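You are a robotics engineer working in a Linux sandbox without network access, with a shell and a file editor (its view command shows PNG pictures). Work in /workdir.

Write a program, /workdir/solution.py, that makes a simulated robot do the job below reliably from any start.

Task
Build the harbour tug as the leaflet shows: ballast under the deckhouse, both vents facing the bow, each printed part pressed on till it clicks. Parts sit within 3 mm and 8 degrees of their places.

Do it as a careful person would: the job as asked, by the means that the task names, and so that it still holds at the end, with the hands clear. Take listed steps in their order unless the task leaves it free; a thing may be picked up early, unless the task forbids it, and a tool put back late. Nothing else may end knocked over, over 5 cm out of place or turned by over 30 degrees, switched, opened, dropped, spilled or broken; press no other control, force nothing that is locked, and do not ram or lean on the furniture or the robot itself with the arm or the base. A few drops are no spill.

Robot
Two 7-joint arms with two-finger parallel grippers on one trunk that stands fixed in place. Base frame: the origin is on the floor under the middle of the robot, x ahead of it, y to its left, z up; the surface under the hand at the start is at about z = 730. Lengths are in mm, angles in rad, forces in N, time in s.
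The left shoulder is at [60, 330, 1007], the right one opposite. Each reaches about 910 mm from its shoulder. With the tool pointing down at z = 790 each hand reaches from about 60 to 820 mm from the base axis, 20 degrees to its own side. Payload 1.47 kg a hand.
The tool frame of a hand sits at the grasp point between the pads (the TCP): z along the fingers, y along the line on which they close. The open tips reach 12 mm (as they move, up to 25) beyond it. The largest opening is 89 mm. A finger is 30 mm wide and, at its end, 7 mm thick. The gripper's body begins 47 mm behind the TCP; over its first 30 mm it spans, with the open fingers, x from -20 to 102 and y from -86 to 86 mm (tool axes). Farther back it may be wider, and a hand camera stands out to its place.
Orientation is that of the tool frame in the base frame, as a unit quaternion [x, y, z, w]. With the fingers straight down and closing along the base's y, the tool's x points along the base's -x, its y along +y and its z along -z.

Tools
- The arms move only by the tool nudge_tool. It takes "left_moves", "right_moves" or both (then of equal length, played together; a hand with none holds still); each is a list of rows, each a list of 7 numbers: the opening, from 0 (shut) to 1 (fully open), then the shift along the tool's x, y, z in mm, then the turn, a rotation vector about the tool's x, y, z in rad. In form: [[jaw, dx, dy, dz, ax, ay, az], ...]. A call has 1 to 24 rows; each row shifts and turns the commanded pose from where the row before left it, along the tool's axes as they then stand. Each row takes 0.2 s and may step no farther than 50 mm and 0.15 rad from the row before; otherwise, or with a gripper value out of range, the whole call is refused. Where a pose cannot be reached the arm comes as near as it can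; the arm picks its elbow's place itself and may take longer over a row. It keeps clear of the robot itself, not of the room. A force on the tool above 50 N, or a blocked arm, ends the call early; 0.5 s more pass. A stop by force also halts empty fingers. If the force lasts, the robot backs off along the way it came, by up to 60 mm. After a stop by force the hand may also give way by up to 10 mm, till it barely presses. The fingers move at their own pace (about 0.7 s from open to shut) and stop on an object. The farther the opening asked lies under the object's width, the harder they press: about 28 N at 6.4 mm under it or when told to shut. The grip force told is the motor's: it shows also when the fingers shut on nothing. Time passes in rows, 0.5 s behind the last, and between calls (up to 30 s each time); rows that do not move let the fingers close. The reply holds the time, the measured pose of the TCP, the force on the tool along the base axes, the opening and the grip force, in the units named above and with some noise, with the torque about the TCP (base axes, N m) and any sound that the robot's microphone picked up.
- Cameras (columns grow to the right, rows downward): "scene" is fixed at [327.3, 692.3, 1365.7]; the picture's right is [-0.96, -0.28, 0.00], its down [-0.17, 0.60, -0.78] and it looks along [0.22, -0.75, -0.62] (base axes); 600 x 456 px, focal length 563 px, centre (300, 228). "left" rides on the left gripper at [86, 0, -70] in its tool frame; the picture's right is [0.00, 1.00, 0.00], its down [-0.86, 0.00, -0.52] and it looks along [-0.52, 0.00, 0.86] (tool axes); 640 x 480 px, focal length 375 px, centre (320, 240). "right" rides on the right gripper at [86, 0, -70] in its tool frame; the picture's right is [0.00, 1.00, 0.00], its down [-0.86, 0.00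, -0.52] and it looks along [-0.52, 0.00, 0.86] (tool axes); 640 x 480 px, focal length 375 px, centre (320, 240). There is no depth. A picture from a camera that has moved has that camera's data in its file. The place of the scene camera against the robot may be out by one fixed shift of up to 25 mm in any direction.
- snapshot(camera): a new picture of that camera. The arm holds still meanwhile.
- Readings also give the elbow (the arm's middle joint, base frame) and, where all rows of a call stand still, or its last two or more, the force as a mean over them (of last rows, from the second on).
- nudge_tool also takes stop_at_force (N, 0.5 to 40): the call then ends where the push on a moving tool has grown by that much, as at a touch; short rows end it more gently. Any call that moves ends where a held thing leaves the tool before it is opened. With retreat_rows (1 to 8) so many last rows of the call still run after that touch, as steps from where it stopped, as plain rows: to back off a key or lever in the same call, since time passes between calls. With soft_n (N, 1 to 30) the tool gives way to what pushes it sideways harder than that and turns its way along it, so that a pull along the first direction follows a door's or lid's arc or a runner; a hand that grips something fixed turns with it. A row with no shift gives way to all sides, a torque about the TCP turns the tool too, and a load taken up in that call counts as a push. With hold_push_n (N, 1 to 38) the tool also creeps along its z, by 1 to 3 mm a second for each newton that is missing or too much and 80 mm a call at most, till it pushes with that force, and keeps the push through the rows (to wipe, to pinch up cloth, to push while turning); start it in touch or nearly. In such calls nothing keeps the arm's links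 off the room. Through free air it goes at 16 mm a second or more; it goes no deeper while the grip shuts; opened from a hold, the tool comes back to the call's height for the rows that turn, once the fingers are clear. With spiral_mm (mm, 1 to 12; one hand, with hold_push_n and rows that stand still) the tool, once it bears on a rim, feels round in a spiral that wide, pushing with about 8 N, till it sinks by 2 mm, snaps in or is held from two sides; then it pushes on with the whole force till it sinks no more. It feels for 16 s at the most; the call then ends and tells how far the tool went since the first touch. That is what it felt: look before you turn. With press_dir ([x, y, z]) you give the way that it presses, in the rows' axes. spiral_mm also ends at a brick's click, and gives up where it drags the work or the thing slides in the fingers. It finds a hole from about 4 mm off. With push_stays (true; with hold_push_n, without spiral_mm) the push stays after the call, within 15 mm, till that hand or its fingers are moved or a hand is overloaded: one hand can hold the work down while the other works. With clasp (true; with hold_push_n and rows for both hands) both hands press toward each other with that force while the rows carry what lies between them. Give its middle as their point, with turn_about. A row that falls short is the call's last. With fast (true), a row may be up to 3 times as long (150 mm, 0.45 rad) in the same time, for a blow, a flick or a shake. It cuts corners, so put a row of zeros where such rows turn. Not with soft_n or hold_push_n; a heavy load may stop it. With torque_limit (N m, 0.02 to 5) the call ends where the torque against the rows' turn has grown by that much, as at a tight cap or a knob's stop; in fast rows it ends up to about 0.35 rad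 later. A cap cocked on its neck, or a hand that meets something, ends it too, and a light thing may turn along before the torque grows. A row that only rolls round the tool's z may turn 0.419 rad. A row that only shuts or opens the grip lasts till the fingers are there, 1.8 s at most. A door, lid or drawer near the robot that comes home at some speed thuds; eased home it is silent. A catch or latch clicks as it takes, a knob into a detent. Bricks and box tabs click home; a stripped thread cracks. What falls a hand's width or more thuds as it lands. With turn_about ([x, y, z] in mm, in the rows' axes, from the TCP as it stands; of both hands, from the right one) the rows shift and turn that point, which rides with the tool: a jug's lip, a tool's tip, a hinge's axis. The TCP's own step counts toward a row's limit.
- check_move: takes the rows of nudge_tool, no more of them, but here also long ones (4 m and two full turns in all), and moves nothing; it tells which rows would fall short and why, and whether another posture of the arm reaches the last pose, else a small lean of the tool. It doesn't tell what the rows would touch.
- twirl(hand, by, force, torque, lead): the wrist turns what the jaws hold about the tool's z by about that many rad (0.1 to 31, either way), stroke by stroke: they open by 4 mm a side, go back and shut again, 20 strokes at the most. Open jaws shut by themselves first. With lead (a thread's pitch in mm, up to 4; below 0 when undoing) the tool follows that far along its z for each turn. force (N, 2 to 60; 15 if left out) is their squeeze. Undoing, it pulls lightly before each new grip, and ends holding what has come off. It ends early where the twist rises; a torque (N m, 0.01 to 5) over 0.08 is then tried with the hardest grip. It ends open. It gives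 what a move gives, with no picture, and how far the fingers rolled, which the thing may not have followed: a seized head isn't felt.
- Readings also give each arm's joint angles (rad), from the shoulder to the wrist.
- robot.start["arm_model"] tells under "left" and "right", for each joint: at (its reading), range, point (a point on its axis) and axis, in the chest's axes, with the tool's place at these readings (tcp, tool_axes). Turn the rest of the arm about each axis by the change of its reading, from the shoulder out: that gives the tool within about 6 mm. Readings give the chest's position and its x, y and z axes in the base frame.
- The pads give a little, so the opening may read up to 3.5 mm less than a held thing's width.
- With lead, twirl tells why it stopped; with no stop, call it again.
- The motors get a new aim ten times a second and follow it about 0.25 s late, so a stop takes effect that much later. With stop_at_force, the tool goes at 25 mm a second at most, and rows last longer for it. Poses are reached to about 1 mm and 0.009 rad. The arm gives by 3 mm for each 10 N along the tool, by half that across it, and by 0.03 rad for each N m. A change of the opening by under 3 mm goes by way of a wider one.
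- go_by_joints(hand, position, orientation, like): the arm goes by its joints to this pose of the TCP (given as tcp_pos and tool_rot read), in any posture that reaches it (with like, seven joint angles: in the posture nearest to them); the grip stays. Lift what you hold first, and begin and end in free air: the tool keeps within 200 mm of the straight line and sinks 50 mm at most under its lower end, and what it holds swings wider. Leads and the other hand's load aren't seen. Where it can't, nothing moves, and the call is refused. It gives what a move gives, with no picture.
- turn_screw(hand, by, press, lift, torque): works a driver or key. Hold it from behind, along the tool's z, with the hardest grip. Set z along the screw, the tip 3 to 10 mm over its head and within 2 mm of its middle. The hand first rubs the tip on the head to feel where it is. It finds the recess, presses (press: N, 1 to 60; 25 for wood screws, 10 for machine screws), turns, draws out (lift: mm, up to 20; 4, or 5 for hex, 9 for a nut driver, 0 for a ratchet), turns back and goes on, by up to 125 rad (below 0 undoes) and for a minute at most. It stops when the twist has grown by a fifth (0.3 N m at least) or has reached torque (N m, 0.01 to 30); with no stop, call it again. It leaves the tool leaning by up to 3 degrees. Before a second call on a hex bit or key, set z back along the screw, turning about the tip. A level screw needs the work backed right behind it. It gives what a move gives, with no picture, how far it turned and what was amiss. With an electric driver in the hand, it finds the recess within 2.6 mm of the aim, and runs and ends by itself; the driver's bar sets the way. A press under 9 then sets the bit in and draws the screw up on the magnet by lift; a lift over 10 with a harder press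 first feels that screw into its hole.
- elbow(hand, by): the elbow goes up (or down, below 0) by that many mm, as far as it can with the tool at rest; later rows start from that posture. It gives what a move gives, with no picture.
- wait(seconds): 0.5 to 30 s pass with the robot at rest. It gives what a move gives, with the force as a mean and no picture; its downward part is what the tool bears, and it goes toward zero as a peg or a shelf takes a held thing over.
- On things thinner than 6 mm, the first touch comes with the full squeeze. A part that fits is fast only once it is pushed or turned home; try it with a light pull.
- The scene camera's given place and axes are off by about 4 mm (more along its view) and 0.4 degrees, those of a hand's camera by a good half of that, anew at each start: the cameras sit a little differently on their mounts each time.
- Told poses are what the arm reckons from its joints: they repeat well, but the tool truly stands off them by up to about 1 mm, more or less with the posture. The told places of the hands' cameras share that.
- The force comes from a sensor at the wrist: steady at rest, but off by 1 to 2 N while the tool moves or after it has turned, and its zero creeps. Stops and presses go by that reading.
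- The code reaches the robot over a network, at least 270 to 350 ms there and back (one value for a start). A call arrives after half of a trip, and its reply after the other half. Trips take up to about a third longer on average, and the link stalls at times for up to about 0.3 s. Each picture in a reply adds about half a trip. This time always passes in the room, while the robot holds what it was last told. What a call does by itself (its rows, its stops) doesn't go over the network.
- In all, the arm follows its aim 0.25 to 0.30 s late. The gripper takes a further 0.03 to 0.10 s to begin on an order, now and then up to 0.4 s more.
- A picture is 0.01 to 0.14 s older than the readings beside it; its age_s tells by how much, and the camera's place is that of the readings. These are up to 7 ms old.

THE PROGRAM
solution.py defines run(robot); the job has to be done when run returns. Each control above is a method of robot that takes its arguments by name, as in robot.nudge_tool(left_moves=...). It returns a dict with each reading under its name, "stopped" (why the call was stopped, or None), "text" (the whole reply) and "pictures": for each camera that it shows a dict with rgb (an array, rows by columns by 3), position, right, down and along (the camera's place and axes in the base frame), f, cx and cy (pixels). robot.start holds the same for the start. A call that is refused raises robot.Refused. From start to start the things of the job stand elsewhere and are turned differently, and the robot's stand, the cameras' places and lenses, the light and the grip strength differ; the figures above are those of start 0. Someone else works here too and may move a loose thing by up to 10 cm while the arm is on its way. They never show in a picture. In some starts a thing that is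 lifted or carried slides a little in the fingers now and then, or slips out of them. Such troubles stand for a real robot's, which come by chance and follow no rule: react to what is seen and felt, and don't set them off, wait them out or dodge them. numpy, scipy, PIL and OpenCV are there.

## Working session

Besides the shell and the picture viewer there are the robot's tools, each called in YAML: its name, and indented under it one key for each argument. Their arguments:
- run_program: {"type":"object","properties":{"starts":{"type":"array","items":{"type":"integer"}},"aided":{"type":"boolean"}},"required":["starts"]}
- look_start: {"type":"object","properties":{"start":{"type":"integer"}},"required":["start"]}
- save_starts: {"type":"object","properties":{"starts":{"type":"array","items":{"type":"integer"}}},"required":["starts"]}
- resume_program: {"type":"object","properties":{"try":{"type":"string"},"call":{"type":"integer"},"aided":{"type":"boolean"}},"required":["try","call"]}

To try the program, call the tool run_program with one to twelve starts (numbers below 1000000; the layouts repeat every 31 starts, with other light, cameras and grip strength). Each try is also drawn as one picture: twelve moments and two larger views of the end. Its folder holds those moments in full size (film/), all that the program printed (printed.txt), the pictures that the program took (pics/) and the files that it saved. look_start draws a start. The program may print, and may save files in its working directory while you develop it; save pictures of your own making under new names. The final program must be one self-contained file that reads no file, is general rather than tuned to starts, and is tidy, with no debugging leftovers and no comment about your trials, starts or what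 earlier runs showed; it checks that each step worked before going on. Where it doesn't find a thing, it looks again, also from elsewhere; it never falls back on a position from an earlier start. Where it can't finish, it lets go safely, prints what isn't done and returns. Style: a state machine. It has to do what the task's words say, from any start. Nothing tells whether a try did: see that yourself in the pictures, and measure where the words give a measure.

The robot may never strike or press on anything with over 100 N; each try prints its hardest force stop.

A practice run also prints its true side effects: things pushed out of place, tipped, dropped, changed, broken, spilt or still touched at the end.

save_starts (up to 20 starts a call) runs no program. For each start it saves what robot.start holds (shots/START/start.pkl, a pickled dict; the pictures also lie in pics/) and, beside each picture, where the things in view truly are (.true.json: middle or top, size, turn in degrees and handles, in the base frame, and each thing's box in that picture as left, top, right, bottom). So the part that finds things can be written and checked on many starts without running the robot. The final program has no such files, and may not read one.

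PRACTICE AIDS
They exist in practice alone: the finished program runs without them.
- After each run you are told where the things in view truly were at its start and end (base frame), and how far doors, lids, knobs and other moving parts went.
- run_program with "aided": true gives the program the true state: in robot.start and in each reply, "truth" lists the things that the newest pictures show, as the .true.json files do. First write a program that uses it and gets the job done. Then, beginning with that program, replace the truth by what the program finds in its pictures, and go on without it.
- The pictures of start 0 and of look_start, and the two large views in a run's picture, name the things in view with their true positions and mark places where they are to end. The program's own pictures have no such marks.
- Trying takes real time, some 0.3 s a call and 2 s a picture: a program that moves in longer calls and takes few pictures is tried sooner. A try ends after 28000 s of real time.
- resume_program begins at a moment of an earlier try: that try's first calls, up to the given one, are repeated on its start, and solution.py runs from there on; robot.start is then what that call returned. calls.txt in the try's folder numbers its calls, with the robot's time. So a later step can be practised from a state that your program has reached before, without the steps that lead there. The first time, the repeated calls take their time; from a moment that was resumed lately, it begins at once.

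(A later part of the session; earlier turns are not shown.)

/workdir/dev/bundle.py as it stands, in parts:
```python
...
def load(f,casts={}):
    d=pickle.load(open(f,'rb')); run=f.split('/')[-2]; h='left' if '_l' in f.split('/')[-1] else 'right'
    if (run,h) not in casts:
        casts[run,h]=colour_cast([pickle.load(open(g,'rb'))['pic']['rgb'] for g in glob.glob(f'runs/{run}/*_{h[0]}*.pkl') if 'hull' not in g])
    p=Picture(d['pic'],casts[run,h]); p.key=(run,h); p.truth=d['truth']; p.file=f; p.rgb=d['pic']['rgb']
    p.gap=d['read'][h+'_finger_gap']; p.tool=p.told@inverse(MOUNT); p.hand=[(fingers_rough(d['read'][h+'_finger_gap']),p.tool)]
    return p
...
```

```bash
cd /workdir; grep -n "" runs/021_start0/printed.txt | awk -F: '$1>20' | cut -d: -f2- | grep -A200 "CHOOSE windlass" | head -70 | cut -c1-150; echo; grep -E "STOP|short" runs/021_start0/printed.txt | cut -c1-170; ls -l --time-style=full-iso runs/021_start0/pics | awk '{print $7,$9}' | sed -n '2p;20p;60p;100p;140p;$p'; ls -l --time-style=full-iso runs/021_start8/pics | awk '{print $7,$9}' | sed -n '2p;20p;60p;100p;200p;$p'
```

```text
CHOOSE windlass t=530 call=248 pic=54 cpu=189 {'snap': 4}
APPROACH windlass t=530 call=248 pic=54 cpu=190 {'snap': 4}
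      move right 20 mounts cost 1.2 at [ 447.  -267.4  764.9] tilt 0 grasp [-4.2  0.  34.9] [ 0.  0. -1.]
      refit roof [-0.4  0.   0.   0.   0.  -0.2] 0.76/199
      refit windlass [ 0.3 -0.3  0.   0.   0.   1.2] 0.52/144
      refit windlass [-0.2 -0.3  0.   0.   0.   0. ] 0.60/184
GRASP windlass t=551 call=255 pic=56 cpu=191 {'snap': 4}
      refit windlass [ 0.2  0.   0.   0.   0.  -0. ] 0.61/220
CARRY windlass t=557 call=259 pic=57 cpu=191 {'snap': 4}
      move right 20 mounts cost 1.2 at [ 447.3 -268.   765.1] tilt 0 grasp [-4.3  0.  35.1] [-0.  0. -1.]
ALIGN windlass t=563 call=261 pic=57 cpu=192 {'snap': 4}
      hold [-2.5  0.3  2.9 -0.   3.1  0.1] ['0.67', '0.74'] True 19.9
      hull [ 0.4 -0.1 -1.5 -0.3 -0.   0.1] 0.70/142 True
      hold [-4.6  0.4  3.6  1.1  6.2  0.4] ['0.47', '0.59'] True 19.9
      hull [-0.4  0.3 -0.1 -0.   0.2 -0.1] 0.70/65 True
INSERT windlass t=571 call=267 pic=59 cpu=192 {'snap': 4}
      press [ 0.5  0.3 -4.8] over floor -0.3 [ 0.1 -0.2  0.1]
      press [-0.5  0.7 -3. ] over floor 2.9 [-2.9 -0.2 10.9]
CLICK windlass t=589 call=282 pic=59 cpu=192 {'snap': 4}
       short [ 1.3  0.4  6.7 -0.   0.8  0. ] [0.23, 0.58, 0.17, 1.67, 0.0, 0.87, 1.93]
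      press [ 0.5  0.8 -5.8] over floor 4.8 [-1.5 -0.7  7.9]
CHECK windlass t=610 call=298 pic=59 cpu=193 {'snap': 4}
       short [ 0.4  0.9  5.3 -0.4 -0.1 -0. ] [0.31, 0.58, 0.12, 1.61, -0.08, 0.97, 2.02]
      hull [-0.9 -0.5 -0.2 -0.  -0.2  0.4] 0.74/65 True
      refit windlass [0. 0. 0. 0. 0. 0.] 0.19/154
CHOOSE windlass t=612 call=300 pic=60 cpu=193 {'snap': 4}
SEARCH windlass t=612 call=300 pic=60 cpu=193 {'snap': 4}
      find windlass ([615.0, -102.0, 791.0], [-1.0, -0.0, -10.0]) 0.34/48 11s
      find windlass ([615.0, -99.0, 790.0], [0.0, -0.0, -10.0]) 0.28/158 130s
CHOOSE windlass t=642 call=310 pic=64 cpu=336 {'snap': 4}
APPROACH windlass t=642 call=310 pic=64 cpu=346 {'snap': 4}
      move left 18 [444.2  10.1 742.8] cost 19.9 at [595.1 -99.  808.5] tilt 61 grasp [  0.   20.  -18.9] [ 0.  -0.9  0.5]
      refit windlass [0. 0. 0. 0. 0. 0.] 0.18/59
      find windlass ([746.0, -213.0, 730.0], [-0.0, 0.0, 10.0]) 0.01/31 0s
CHOOSE windlass t=688 call=315 pic=65 cpu=347 {'snap': 4}
SEARCH windlass t=688 call=315 pic=65 cpu=347 {'snap': 4}
      find windlass ([615.0, -99.0, 776.0], [1.0, 0.0, 10.0]) 0.28/78 11s
      find windlass ([616.0, -98.0, 771.0], [1.0, -0.0, 10.0]) 0.30/255 107s
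CHOOSE windlass t=733 call=325 pic=69 cpu=467 {'snap': 4}
APPROACH windlass t=733 call=325 pic=69 cpu=467 {'snap': 4}
      move right 20 mounts cost 1.9 at [614.7 -96.8 811.1] tilt 5 grasp [ 4.2  0.  39.6] [ 0.  0. -1.]
      refit windlass [-0.1 -0.6 -0.2 -2.9 -0.1 -8.5] 0.39/105
      refit windlass [ 4.2  0.  -0.7  0.1 -1.5  0.3] 0.30/149
GRASP windlass t=774 call=330 pic=71 cpu=468 {'snap': 4}
      refit windlass [-1.   0.1 -0.4 -0.4 -3.6 -5.2] 0.34/181
CHOOSE windlass t=782 call=336 pic=72 cpu=468 {'snap': 4}
CLICK windlass t=782 call=336 pic=72 cpu=468 {'snap': 4}
      press [ 1.5  0.3 -2.9] over floor 7.5 [-1.1  0.1  8.1]
CHECK windlass t=800 call=348 pic=72 cpu=469 {'snap': 4}
       short [-0.5  1.8  4.8 -0.4 -0.2  0. ] [-2.1, -0.76, 2.3, 1.58, 0.63, 1.08, 1.34]
      hull [-0.4  0.8  1.2  0.2  0.1 -0.3] 0.87/84 True
      refit windlass [0. 0. 0. 0. 0. 0.] 0.21/161
CHOOSE windlass t=802 call=350 pic=73 cpu=470 {'snap': 4}
SEARCH windlass t=802 call=350 pic=73 cpu=470 {'snap': 4}
      find windlass ([616.0, -100.0, 791.0], [-1.0, -1.0, -10.0]) 0.36/57 9s
      find windlass ([619.0, -98.0, 775.0], [1.0, 0.0, 10.0]) 0.31/254 110s
CHOOSE windlass t=838 call=360 pic=77 cpu=591 {'snap': 4}
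APPROACH windlass t=838 call=360 pic=77 cpu=591 {'snap': 4}
      move right 20 mounts cost 1.4 at [618.8 -97.3 811.7] tilt 5 grasp [ 4.2 -0.  36.1] [ 0.  0. -1.]
      refit windlass [  0.5   2.    0.   -0.1  -3.6 -11.5] 0.31/113
      refit windlass [  0.5   1.2   0.2   2.4  -0.3 -18.7] 0.32/159
GRASP windlass t=877 call=364 pic=79 cpu=592 {'snap': 4}
      refit windlass [ 0.3 -0.3 -0.   2.3 -1.6 10.4] 0.30/208
CARRY windlass t=884 call=368 pic=80 cpu=593 {'snap': 4}
      move right 20 mounts cost 1.4 at [618.5 -97.9 812.2] tilt 8 grasp [ 5.  -0.  36.2] [-0.  0. -1.]
ALIGN windlass t=891 call=370 pic=80 cpu=593 {'snap': 4}
      hold [-4.4 -0.2  3.2 -0.2 17.3  0.3] ['0.30', '0.67'] True 19.9
      hull [ 1.  -0.3  0.2 -0.  -0.3  0. ] 0.84/184 True
      hold [ 0.2 -0.1 -0.7 -0.1 -2.1  0.1] ['0.58', '0.61'] True 19.9
      hull [ 0.1  0.1  0.2 -0.1  0.2  0.2] 0.66/174 True

       STOP stopped in row 1 (left hand): the held thing left the tool; the commanded pose is now the  [617.4  70.7 853. ] 0.0
       short [ 2.2 -1.   1.8  0.3  0.3  0.1] [0.96, 0.73, -0.7, 1.51, 0.51, 1.09, 1.7]
       STOP stopped in row 2 (left hand): it sank and bears again, or is held from two sides; the comm [616.7 137.  808.7] 15.6
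       short [-0.6  0.2  7.9 -0.  -0.   0.2] [0.72, 0.59, -0.47, 1.71, 0.35, 0.9, 0.09]
       short [ 1.3  0.4  6.7 -0.   0.8  0. ] [0.23, 0.58, 0.17, 1.67, 0.0, 0.87, 1.93]
       short [ 0.4  0.9  5.3 -0.4 -0.1 -0. ] [0.31, 0.58, 0.12, 1.61, -0.08, 0.97, 2.02]
       short [-0.5  1.8  4.8 -0.4 -0.2  0. ] [-2.1, -0.76, 2.3, 1.58, 0.63, 1.08, 1.34]
       short [ 0.7 -2.6 12.5 -0.3  0.3  0. ] [-2.13, -0.81, 2.4, 1.48, 0.4, 1.12, -1.35]
00:00:00.000000000 000_left.json
00:00:00.000000000 025_left.json
00:00:00.000000000 151_left.json
00:00:00.000000000 226_left.json
00:00:00.000000000 364_right.json
00:00:00.000000000 470_right.png
00:00:00.000000000 000_left.json
00:00:00.000000000 026_left.json
00:00:00.000000000 160_right.json
00:00:00.000000000 252_right.json
00:00:00.000000000 511_left.json
00:00:00.000000000 798_left.png
```

```bash
cd /workdir; grep -A400 "CHOOSE funnel" runs/021_start8/printed.txt | grep -vE "refit|^CHOOSE|^GRASP|^APPROACH|^CARRY" | head -150 | cut -c1-130 | sed 's/cpu=.*//; s/^  */ /'
```

```text
 move right 17 mounts cost 0.5 at [637.3 -62.2 766. ] tilt 0 grasp [ 0.  0. 36.] [ 0.  0. -1.]
 move right 17 mounts cost 0.5 at [637.4 -61.9 766.7] tilt 0 grasp [ 0.1  0.2 36.7] [ 0.  0. -1.]
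ALIGN funnel t=670 call=358 pic=78 
 hold [-0.2  0.2  1.4  1.3 -0.6 -0. ] ['0.71', '0.72'] True 16.8
 hull [1.9 0.8 0.  0.2 0.3 0. ] 0.61/347 True
 hold [ 0.1 -0.2 -0.1 -0.2  0.6 -0. ] ['0.70', '0.70'] True 16.8
 hull [-1.4  0.1 -0.1  0.1 -0.3  0. ] 0.78/313 True
INSERT funnel t=675 call=363 pic=80 
 press [-0.2  0.4 -8.1] over floor -0.7 [-1.3  0.   0.5]
CLICK funnel t=685 call=371 pic=80 
 ['heard: snap'] [ 0.3 -0.5  2.7]
 press [ 0.   0.1 -3.1] over floor 6.5 [-0.1 -0.2  2.8]
CHECK funnel t=696 call=380 pic=80 
 hull [ 0.2 -0.2 -0.   0.  -0.3 -0.1] 0.75/478 True
 move right 17 mounts cost 0.6 at [499.4  13.4 766. ] tilt 0 grasp [ 0.  0. 36.] [ 0.  0. -1.]
 move right 17 mounts cost 0.6 at [498.7  13.2 766. ] tilt 0 grasp [-0.  0. 36.] [-0.  0. -1.]
ALIGN funnel t=717 call=393 pic=84 
 hold [-0.2  0.3  0.9 -0.2  0.6 -0. ] ['0.84', '0.84'] True 16.8
 hull [-0.4 -0.2  0.4 -0.5  0.5 -0.2] 0.74/712 True
 hold [-0.  -0.4  0.2 -0.2  0.   0. ] ['0.70', '0.70'] True 16.8
 hull [ 0.1 -0.  -0.3 -0.  -0.   0.1] 0.74/664 True
INSERT funnel t=722 call=397 pic=86 
 press [ 0.4  0.  -7.7] over floor -0.4 [ 0.1 -0.3  0.2]
CLICK funnel t=731 call=405 pic=86 
 ['heard: snap'] [-0.3 -0.1  2.6]
 press [ 0.2  0.  -3.1] over floor 5.9 [-0.1 -0.1  2.6]
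CHECK funnel t=742 call=413 pic=86 
 hull [ 0.  -0.   0.   0.2 -0.   0. ] 0.74/686 True
 move right 13 mounts cost 1.9 at [ 725.3 -183.6  757.2] tilt 0 grasp [ 0.   0.  27.2] [ 0.  0. -1.]
 move right 13 mounts cost 1.9 at [ 725.4 -184.3  757.7] tilt 0 grasp [ 0.6  0.  27.7] [-0.  0. -1.]
ALIGN vent t=767 call=426 pic=90 
 hold [ 0.  -0.3 -0.6 -0.2  0.1 -0.2] ['0.64', '0.65'] True 12.7
 hull [ 0.2  0.4 -0.2  0.  -0.4  0.1] 0.81/350 True
 hold [ 0.5  0.3  0.1  0.1 -0.4  0.2] ['0.71', '0.74'] True 12.7
 hull [ 0.  -0.  -0.   0.2  0.1 -0.1] 0.75/320 True
INSERT vent t=771 call=430 pic=92 
 press [-0.3 -0.1 -8.4] over floor -0.5 [ 0.1  0.  -0.1]
CLICK vent t=780 call=438 pic=92 
 ['heard: snap'] [0.1 0.3 1.4]
 press [ 0.3  0.4 -3.4] over floor 6.3 [0.  0.  1.1]
CHECK vent t=793 call=447 pic=92 
 hull [ 0.1 -0.  -0.  -0.3 -0.1  0.2] 0.78/350 True
 move left 13 mounts cost 2.3 at [659.2  83.6 757.2] tilt 0 grasp [ 0.   0.  27.2] [ 0.  0. -1.]
 move left 13 mounts cost 2.3 at [659.5  83.4 757.7] tilt 0 grasp [ 0.4  0.  27.7] [-0.  0. -1.]
ALIGN vent t=831 call=464 pic=96 
 hold [ 1.2  0.2 -1.8  0.2 -0.8  0.3] ['0.56', '0.61'] True 13.2
 hull [ 0.  -0.4  0.8  0.5 -0.2 -0.2] 0.81/397 True
 hold [-0.2 -0.1 -0.3 -0.1 -0.2 -0.2] ['0.72', '0.69'] True 13.2
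 hull [-0.5 -0.3  0.1 -0.2  0.1 -0.1] 0.74/361 True
INSERT vent t=836 call=468 pic=98 
 press [ 0.4  0.1 -7.2] over floor 0.3 [-0.1  0.   0.1]
 ['heard: pop'] [1.2 1.  0.4]
CLICK vent t=844 call=475 pic=98 
 ['heard: snap'] [1.3 1.5 2.1]
 press [ 0.5 -0.3 -4.2] over floor 5.5 [0.1 0.5 1.9]
CHECK vent t=856 call=485 pic=98 
 hull [ 0.   0.3 -0.1  0.2  0.1  0.2] 0.81/411 True
RESEAT wheelhouse t=857 call=487 pic=99 
 hull [ 0.1  0.2 -0.8 -0.5  0.3 -0.1] 0.71/648 True
 hull [ 0.1  0.1 -0.   0.3 -0.5 -0. ] 0.77/553 True
 ['heard: pop'] [ 0.1 -0.1  0.2]
 hull [ 0.6 -0.3  0.4 -0.5 -0.3  0.1] 0.70/531 True
 hull [-0.9  0.1 -0.2  0.1  0.8 -0.3] 0.70/752 True
 hull [ 0.2  0.3 -0.1  0.6 -0.2  0.3] 0.69/756 True
 ['heard: pop'] [-2.1 -0.7  0.5]
 hull [ 0.1  0.1  0.2 -0.4  0.1 -0.1] 0.70/257 True
 hull [-0.5  0.4 -0.  -0.2  0.2  0.2] 0.61/433 True
 ['heard: pop'] [ 0.2 -1.8  0.2]
 hull [ 0.4 -0.3  0.6  0.  -0.8 -0. ] 0.73/389 True
 ['heard: pop'] [0. 0. 0.]
 hull [-0.2  0.1 -0.4  0.1  0.8 -0. ] 0.67/588 True
 ['heard: pop'] [-1.6 -0.5  0.3]
 hull [ 0.4 -0.5 -0.4 -0.2 -0.1 -0.4] 0.70/696 True
 ['heard: snap'] [-2.2 -1.6  1. ]
 move right 40 mounts cost 0.5 at [574.7 -96.5 757. ] tilt 0 grasp [ 0.  0. 27.] [ 0.  0. -1.]
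 move right 40 mounts cost 0.5 at [574.2 -96.4 756.8] tilt 0 grasp [ 0.1 -0.  26.8] [-0.  0. -1.]
ALIGN wheelhouse t=1050 call=576 pic=112 
 hold [ 0.2 -0.   0.1 -0.8  1.3  0.6] ['0.79', '0.79'] True 40.1
 hull [-0.1  0.3  0.2  0.4 -0.2  0.2] 0.72/317 True
 hold [ 0.1 -0.3 -0.  -0.1  0.3 -0. ] ['0.77', '0.78'] True 40.1
 hull [ 0.  -0.2 -0.1 -0.1 -0.1  0. ] 0.69/292 True
INSERT wheelhouse t=1054 call=580 pic=114 
 press [ 0.4 -0.3 -5.7] over floor 0.2 [ 0.   0.1 -0.3]
CLICK wheelhouse t=1061 call=586 pic=114 
 ['heard: snap'] [-0.4  0.1  2.6]
 press [-0.2 -0.1 -3.8] over floor 6.1 [ 0.  -0.4  3.3]
CHECK wheelhouse t=1074 call=596 pic=114 
 hull [-0.2 -0.1  0.3 -0.1  0.4  0. ] 0.74/308 True
 move right 46 mounts cost 1.3 at [ 439.7 -316.   755.6] tilt 0 grasp [ 0.   0.  25.6] [ 0.  0. -1.]
 move right 46 mounts cost 1.3 at [ 439.  -316.2  755.3] tilt 0 grasp [ 0.2 -0.  25.3] [ 0. -0. -1.]
 STOP stopped in row 5 (right hand): the held thing left the tool; the commanded pose is now the [500.2 132.5 877.5] 0.0
 short [ 1.9 -8.  -1.2 -0.5  0.2  4.6] [0.15, 0.96, 1.07, 1.32, -0.83, 1.33, -1.8]
SEARCH roof t=1106 call=611 pic=118 
 find roof ([399.0, -44.0, 750.0], [0.0, 10.0, -0.0]) 0.70/79 6s
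 find roof ([399.0, -43.0, 753.0], [0.0, 10.0, 0.0]) 0.63/324 15s
 move right 42 mounts cost 4.5 at [423.1 -50.  762.2] tilt 29 grasp [ 0.   9.3 25.7] [-0.  -0.9 -0.5]
 find roof ([386.0, -42.0, 729.0], [0.0, 0.0, 10.0]) 0.05/227 1s
SEARCH roof t=1164 call=628 pic=125 
 find roof ([399.0, -43.0, 752.0], [-0.0, 10.0, -0.0]) 0.77/81 5s
 find roof ([408.0, -45.0, 752.0], [0.0, 10.0, -0.0]) 0.64/299 15s
 move right 42 mounts cost 4.6 at [383.3 -38.4 761.7] tilt 31 grasp [ 0.   9.3 25.7] [ 0.  -0.9 -0.5]
 move right 42 mounts cost 4.6 at [382.5 -38.  762. ] tilt 31 grasp [ 0.   9.6 26.2] [ 0.  -0.9 -0.5]
ALIGN roof t=1244 call=653 pic=132 
 hold [ 0.4  0.3 -0.4  0.8  0.1  0.6] ['0.67', '0.67'] True 42.0
 hull [ 0.  -0.1 -0.8 -0.1 -0.3 -0.1] 0.62/460 True
 hold [  0.7   0.6  -3.    1.  -12.5   0.4] ['0.60', '0.66'] True 42.0
 hull [-0.   0.   0.1 -0.1 -0.1 -0.1] 0.56/440 True
 ['heard: pop'] [-1.8 -0.8  4.6]
INSERT roof t=1249 call=658 pic=134 
 short [-6.3 -1.1 -3.7 -0.3 -1.2 -0.4] [-1.71, -0.72, 2.2, 1.92, 1.87, 1.09, 1.06]
 press [  4.5   8.5 -11.8] over floor 0.2 [4.  6.5 4.8]
CLICK roof t=1267 call=673 pic=134 
 short [17.3  1.5  4.8 -0.6  2.9  0.6] [-1.69, -0.73, 2.18, 1.91, 1.86, 1.08, 1.09]
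 press [ -0.3  -0.6 -10.1] over floor 0.3 [-0.1  0.  -0.1]
CHECK roof t=1288 call=688 pic=134 
 hull [ 0.5  0.2 -0.3  0.7  0.3  0.2] 0.68/715 True
SEARCH roof t=1290 call=690 pic=135 
 find roof ([490.0, 291.0, 751.0], [10.0, -0.0, 0.0]) 0.59/66 5s
 find roof ([500.0, 300.0, 750.0], [0.0, 1.0, -10.0]) 0.52/310 120s
 move left 42 [ 452.  -114.6  752.6] cost 12.4 at [492.3 309.5 761.3] tilt 33 grasp [  0.   12.8 -12.7] [-0.  -0.6  0.8]
 find roof ([529.0, 252.0, 729.0], [-0.0, -0.0, 10.0]) 0.18/167 1s
SEARCH roof t=1387 call=713 pic=142 
 find roof ([498.0, 300.0, 744.0], [1.0, -0.0, -10.0]) 0.51/75 6s
 find roof ([499.0, 300.0, 749.0], [1.0, 0.0, -10.0]) 0.53/291 50s
 move left 42 [ 452.  -114.6  752.6] cost 12.7 at [494.1 307.7 761.5] tilt 47 grasp [  0.    9.4 -13.4] [ 0.  -0.7  0.7]
 move left 46 [ 460.  -100.8  750.6] cost 11.8 at [493.6 295.2 758.7] tilt 21 grasp [10.   0.  -8.7] [-0.6  0.   0.8]
 find roof ([498.0, 308.0, 730.0], [0.0, 0.0, 10.0]) 0.11/168 2s
FINISH roof t=1492 call=741 pic=152 
Not mounted: roof, mast
Joints not heard to click: 6
```

```bash
cd /workdir; python - <<'E'
import glob,cv2,numpy as np
def pics(run): return [f for f in sorted(glob.glob(f'runs/{run}/pics/*.png')) if '/000_' not in f]
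def crop(f,box=(190,200,450,430),s=1.7):
    im=cv2.imread(f)[box[1]:box[3],box[0]:box[2]]; im=(255*(im/255.)**.7).astype(np.uint8); im=cv2.resize(im,None,fx=s,fy=s,interpolation=cv2.INTER_CUBIC); cv2.putText(im,f.split('/')[-1],(3,14),0,.5,(0,255,255),1); return im
a=pics('021_start0'); b=pics('021_start8')
ims=[crop(a[i]) for i in (56,57,58,59)]+[crop(b[i]) for i in (96,97,132,133)]
cv2.imwrite('dev/m.png',np.vstack([np.hstack(ims[:4]),np.hstack(ims[4:])]))
E
sed -n 468,500p runs/021_start8/calls.txt | tr '\n' ';'
```

```text
468 835.6 s nudge_tool;469 836.7 s nudge_tool;470 837.8 s nudge_tool;471 838.9 s nudge_tool;472 840.0 s nudge_tool;473 841.1 s nudge_tool;474 842.1 s nudge_tool;475 843.9 s nudge_tool;476 845.4 s nudge_tool;477 846.9 s nudge_tool;478 848.1 s nudge_tool;479 849.4 s nudge_tool;480 850.5 s nudge_tool;481 851.6 s nudge_tool;482 852.7 s nudge_tool;483 853.8 s nudge_tool;484 854.9 s nudge_tool;485 856.0 s nudge_tool;486 857.3 s nudge_tool;487 857.7 s snapshot;488 860.4 s nudge_tool;489 866.1 s nudge_tool;490 867.1 s nudge_tool;491 873.1 s nudge_tool;492 876.2 s nudge_tool;493 876.5 s snapshot;494 878.1 s nudge_tool;495 880.9 s nudge_tool;496 882.9 s nudge_tool;497 884.4 s nudge_tool;498 885.9 s nudge_tool;499 889.1 s nudge_tool;500 889.5 s snapshot;
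```

View /workdir/dev/m.png

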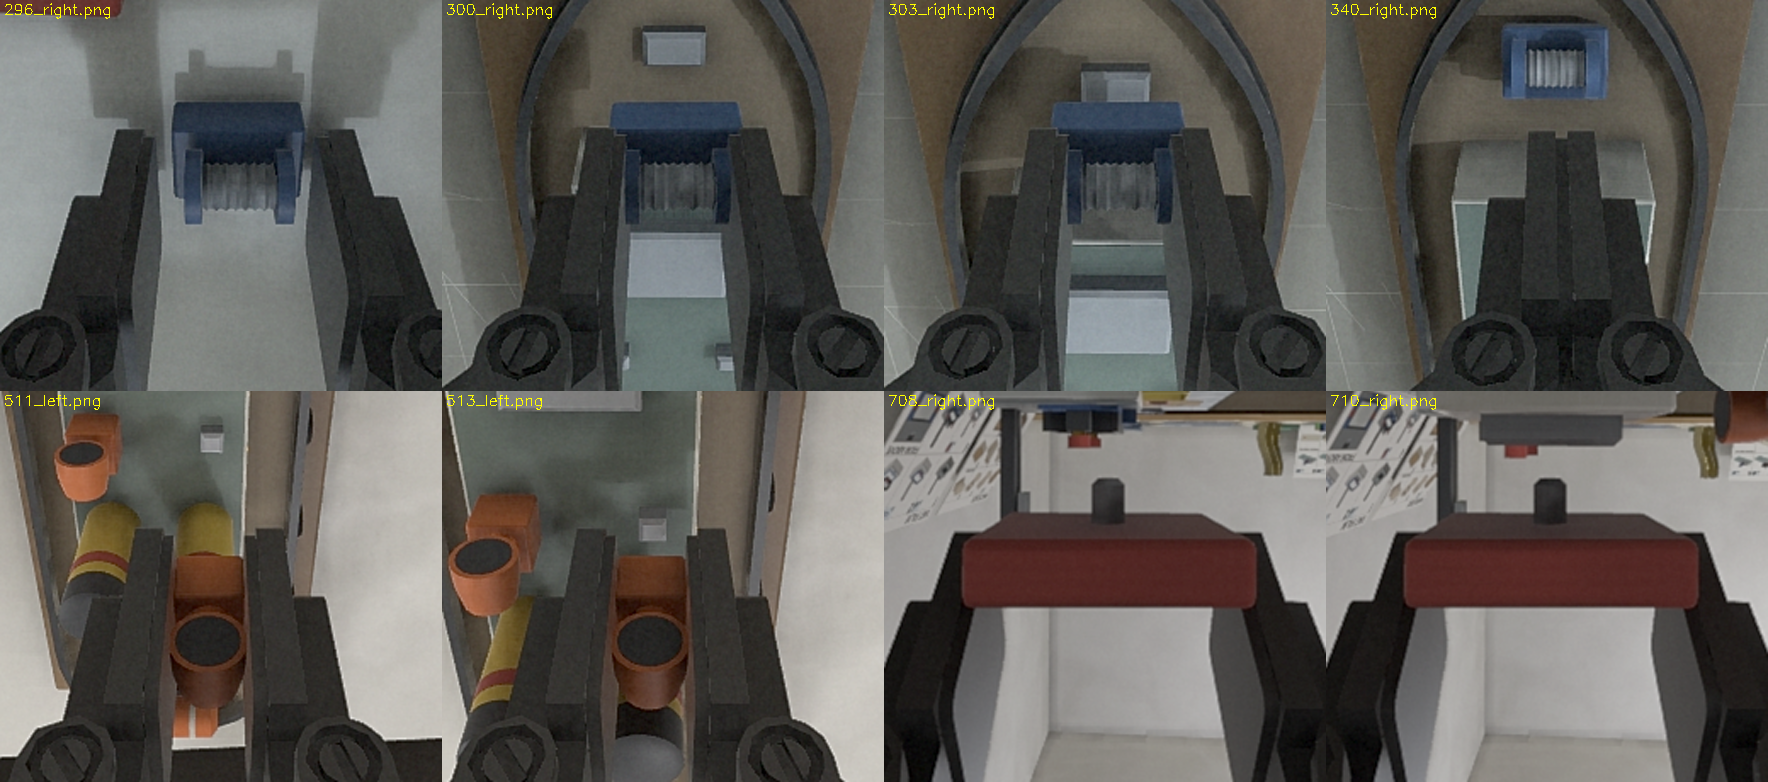

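```bash
cd /workdir; python - <<'E'
import pickle,glob,numpy as np
s=pickle.load(open(sorted(glob.glob('shots/*/start.pkl'))[0],'rb'))
for h in('left','right'): print(np.round(s['arm_model'][h]['range'],2).tolist()); print(np.round(s['arm_model'][h]['point']).tolist()); print(np.round(s['arm_model'][h]['axis'],1).tolist())
E
ls runs/021_start8/film runs/021_start8/state* | tr '\n' ' '; grep -B3 -A22 "left the tool" runs/021_start0/printed.txt | cut -c1-140 | head -48
```

```text
[[-3.05, 3.05], [-2.02, 2.06], [-3.05, 3.05], [-0.05, 3.16], [-3.05, 3.05], [-1.66, 3.11], [-3.05, 3.05]]
[[60.0, 330.0, 0.0], [60.0, 330.0, 0.0], [2.0, 378.0, 283.0], [48.0, 356.0, 296.0], [363.0, 202.0, 311.0], [363.0, 202.0, 311.0], [431.0, 167.0, 214.0]]
[[0.0, 0.0, -1.0], [0.6, 0.8, 0.0], [0.2, -0.2, -1.0], [0.4, 0.9, -0.1], [-0.9, 0.4, 0.2], [0.5, 0.9, 0.0], [-0.0, 0.0, 1.0]]
[[-3.05, 3.05], [-2.02, 2.06], [-3.05, 3.05], [-0.05, 3.16], [-3.05, 3.05], [-1.66, 3.11], [-3.05, 3.05]]
[[60.0, -330.0, 0.0], [60.0, -330.0, 0.0], [30.0, -369.0, 289.0], [76.0, -345.0, 297.0], [378.0, -174.0, 241.0], [378.0, -174.0, 241.0], [443.0, -135.0, 144.0]]
[[0.0, 0.0, 1.0], [-0.8, 0.6, 0.0], [-0.1, -0.1, 1.0], [-0.5, 0.9, 0.1], [0.8, 0.5, -0.4], [-0.5, 0.9, 0.0], [-0.0, 0.0, -1.0]]
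runs/021_start8/state_0021.pkl runs/021_start8/state_0048.pkl runs/021_start8/state_0080.pkl runs/021_start8/state_0129.pkl runs/021_start8/state_0141.pkl runs/021_start8/state_0150.pkl runs/021_start8/state_0161.pkl runs/021_start8/state_0202.pkl runs/021_start8/state_0213.pkl runs/021_start8/state_0224.pkl runs/021_start8/state_0235.pkl runs/021_start8/state_0264.pkl runs/021_start8/state_0293.pkl runs/021_start8/state_0318.pkl runs/021_start8/state_0344.pkl runs/021_start8/state_0382.pkl runs/021_start8/state_0415.pkl runs/021_start8/state_0449.pkl runs/021_start8/state_0565.pkl runs/021_start8/state_0598.pkl runs/021_start8/state_0611.pkl runs/021_start8/state_0621.pkl runs/021_start8/state_0628.pkl runs/021_start8/state_0641.pkl runs/021_start8/state_0690.pkl runs/021_start8/state_0706.pkl runs/021_start8/state_0713.pkl runs/021_start8/state_0725.pkl runs/021_start8/state_0733.pkl runs/021_start8/state_0741.pkl  runs/021_start8/film: 00_0s.png 01_39s.png 02_109s.png 03_154s.png 04_227s.png 05_312s.png 06_519s.png 07_717s.png 08_931s.png 09_1091s.png 10_1289s.png 11_1505s.png CHOOSE winch t=250 call=125 pic=27 cpu=72 {'snap': 1}
CARRY winch t=250 call=125 pic=27 cpu=72 {'snap': 1}
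      move left 30.0 [450.    0.  729.6] cost 0.0 at [618.4  68.5 825.7] tilt 0 grasp [-0.5  0.5 35.2] [ 0. -0. -1.]
       STOP stopped in row 1 (left hand): the held thing left the tool; the commanded pose is now the  [617.4  70.7 853. ] 0.0
       short [ 2.2 -1.   1.8  0.3  0.3  0.1] [0.96, 0.73, -0.7, 1.51, 0.51, 1.09, 1.7]
CHOOSE winch t=253 call=126 pic=27 cpu=72 {'snap': 1}
SEARCH winch t=253 call=126 pic=27 cpu=72 {'snap': 1}
      find winch ([635.0, 82.0, 785.0], [-1.0, -1.0, 10.0]) 0.49/103 4s
      find winch ([640.0, 89.0, 777.0], [1.0, -0.0, 10.0]) 0.31/381 43s
CHOOSE winch t=281 call=137 pic=31 cpu=121 {'snap': 1}
APPROACH winch t=281 call=137 pic=31 cpu=121 {'snap': 1}
      move left 30.0 mounts cost 0.9 at [639.2  86.6 812.9] tilt 4 grasp [ 0.   0.  35.6] [ 0.  0. -1.]
      refit winch [0. 0. 0. 0. 0. 0.] 0.16/146
      find winch ([533.0, 209.0, 730.0], [-0.0, 0.0, 10.0]) 0.01/66 1s
CHOOSE winch t=318 call=139 pic=32 cpu=123 {'snap': 1}
SEARCH winch t=318 call=139 pic=32 cpu=123 {'snap': 1}
      find winch ([638.0, 89.0, 776.0], [1.0, -0.0, 10.0]) 0.33/109 7s
      find winch ([640.0, 89.0, 777.0], [1.0, -0.0, 10.0]) 0.30/374 45s
CHOOSE winch t=342 call=147 pic=36 cpu=177 {'snap': 1}
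APPROACH winch t=342 call=147 pic=36 cpu=177 {'snap': 1}
      move left 30.0 mounts cost 0.9 at [639.4  86.8 812.2] tilt 3 grasp [ 0.   0.  35.6] [ 0.  0. -1.]
      refit winch [-0.7 -0.8  0.  -4.2  5.4  0.1] 0.32/139
      refit winch [ 0.5  0.4 -0.1 -2.3  1.4  3.5] 0.32/200
GRASP winch t=382 call=151 pic=38 cpu=179 {'snap': 1}
      refit winch [-1.3 -0.2  0.5 -2.1  4.4 -1.4] 0.38/225
CARRY winch t=390 call=156 pic=39 cpu=179 {'snap': 1}
```

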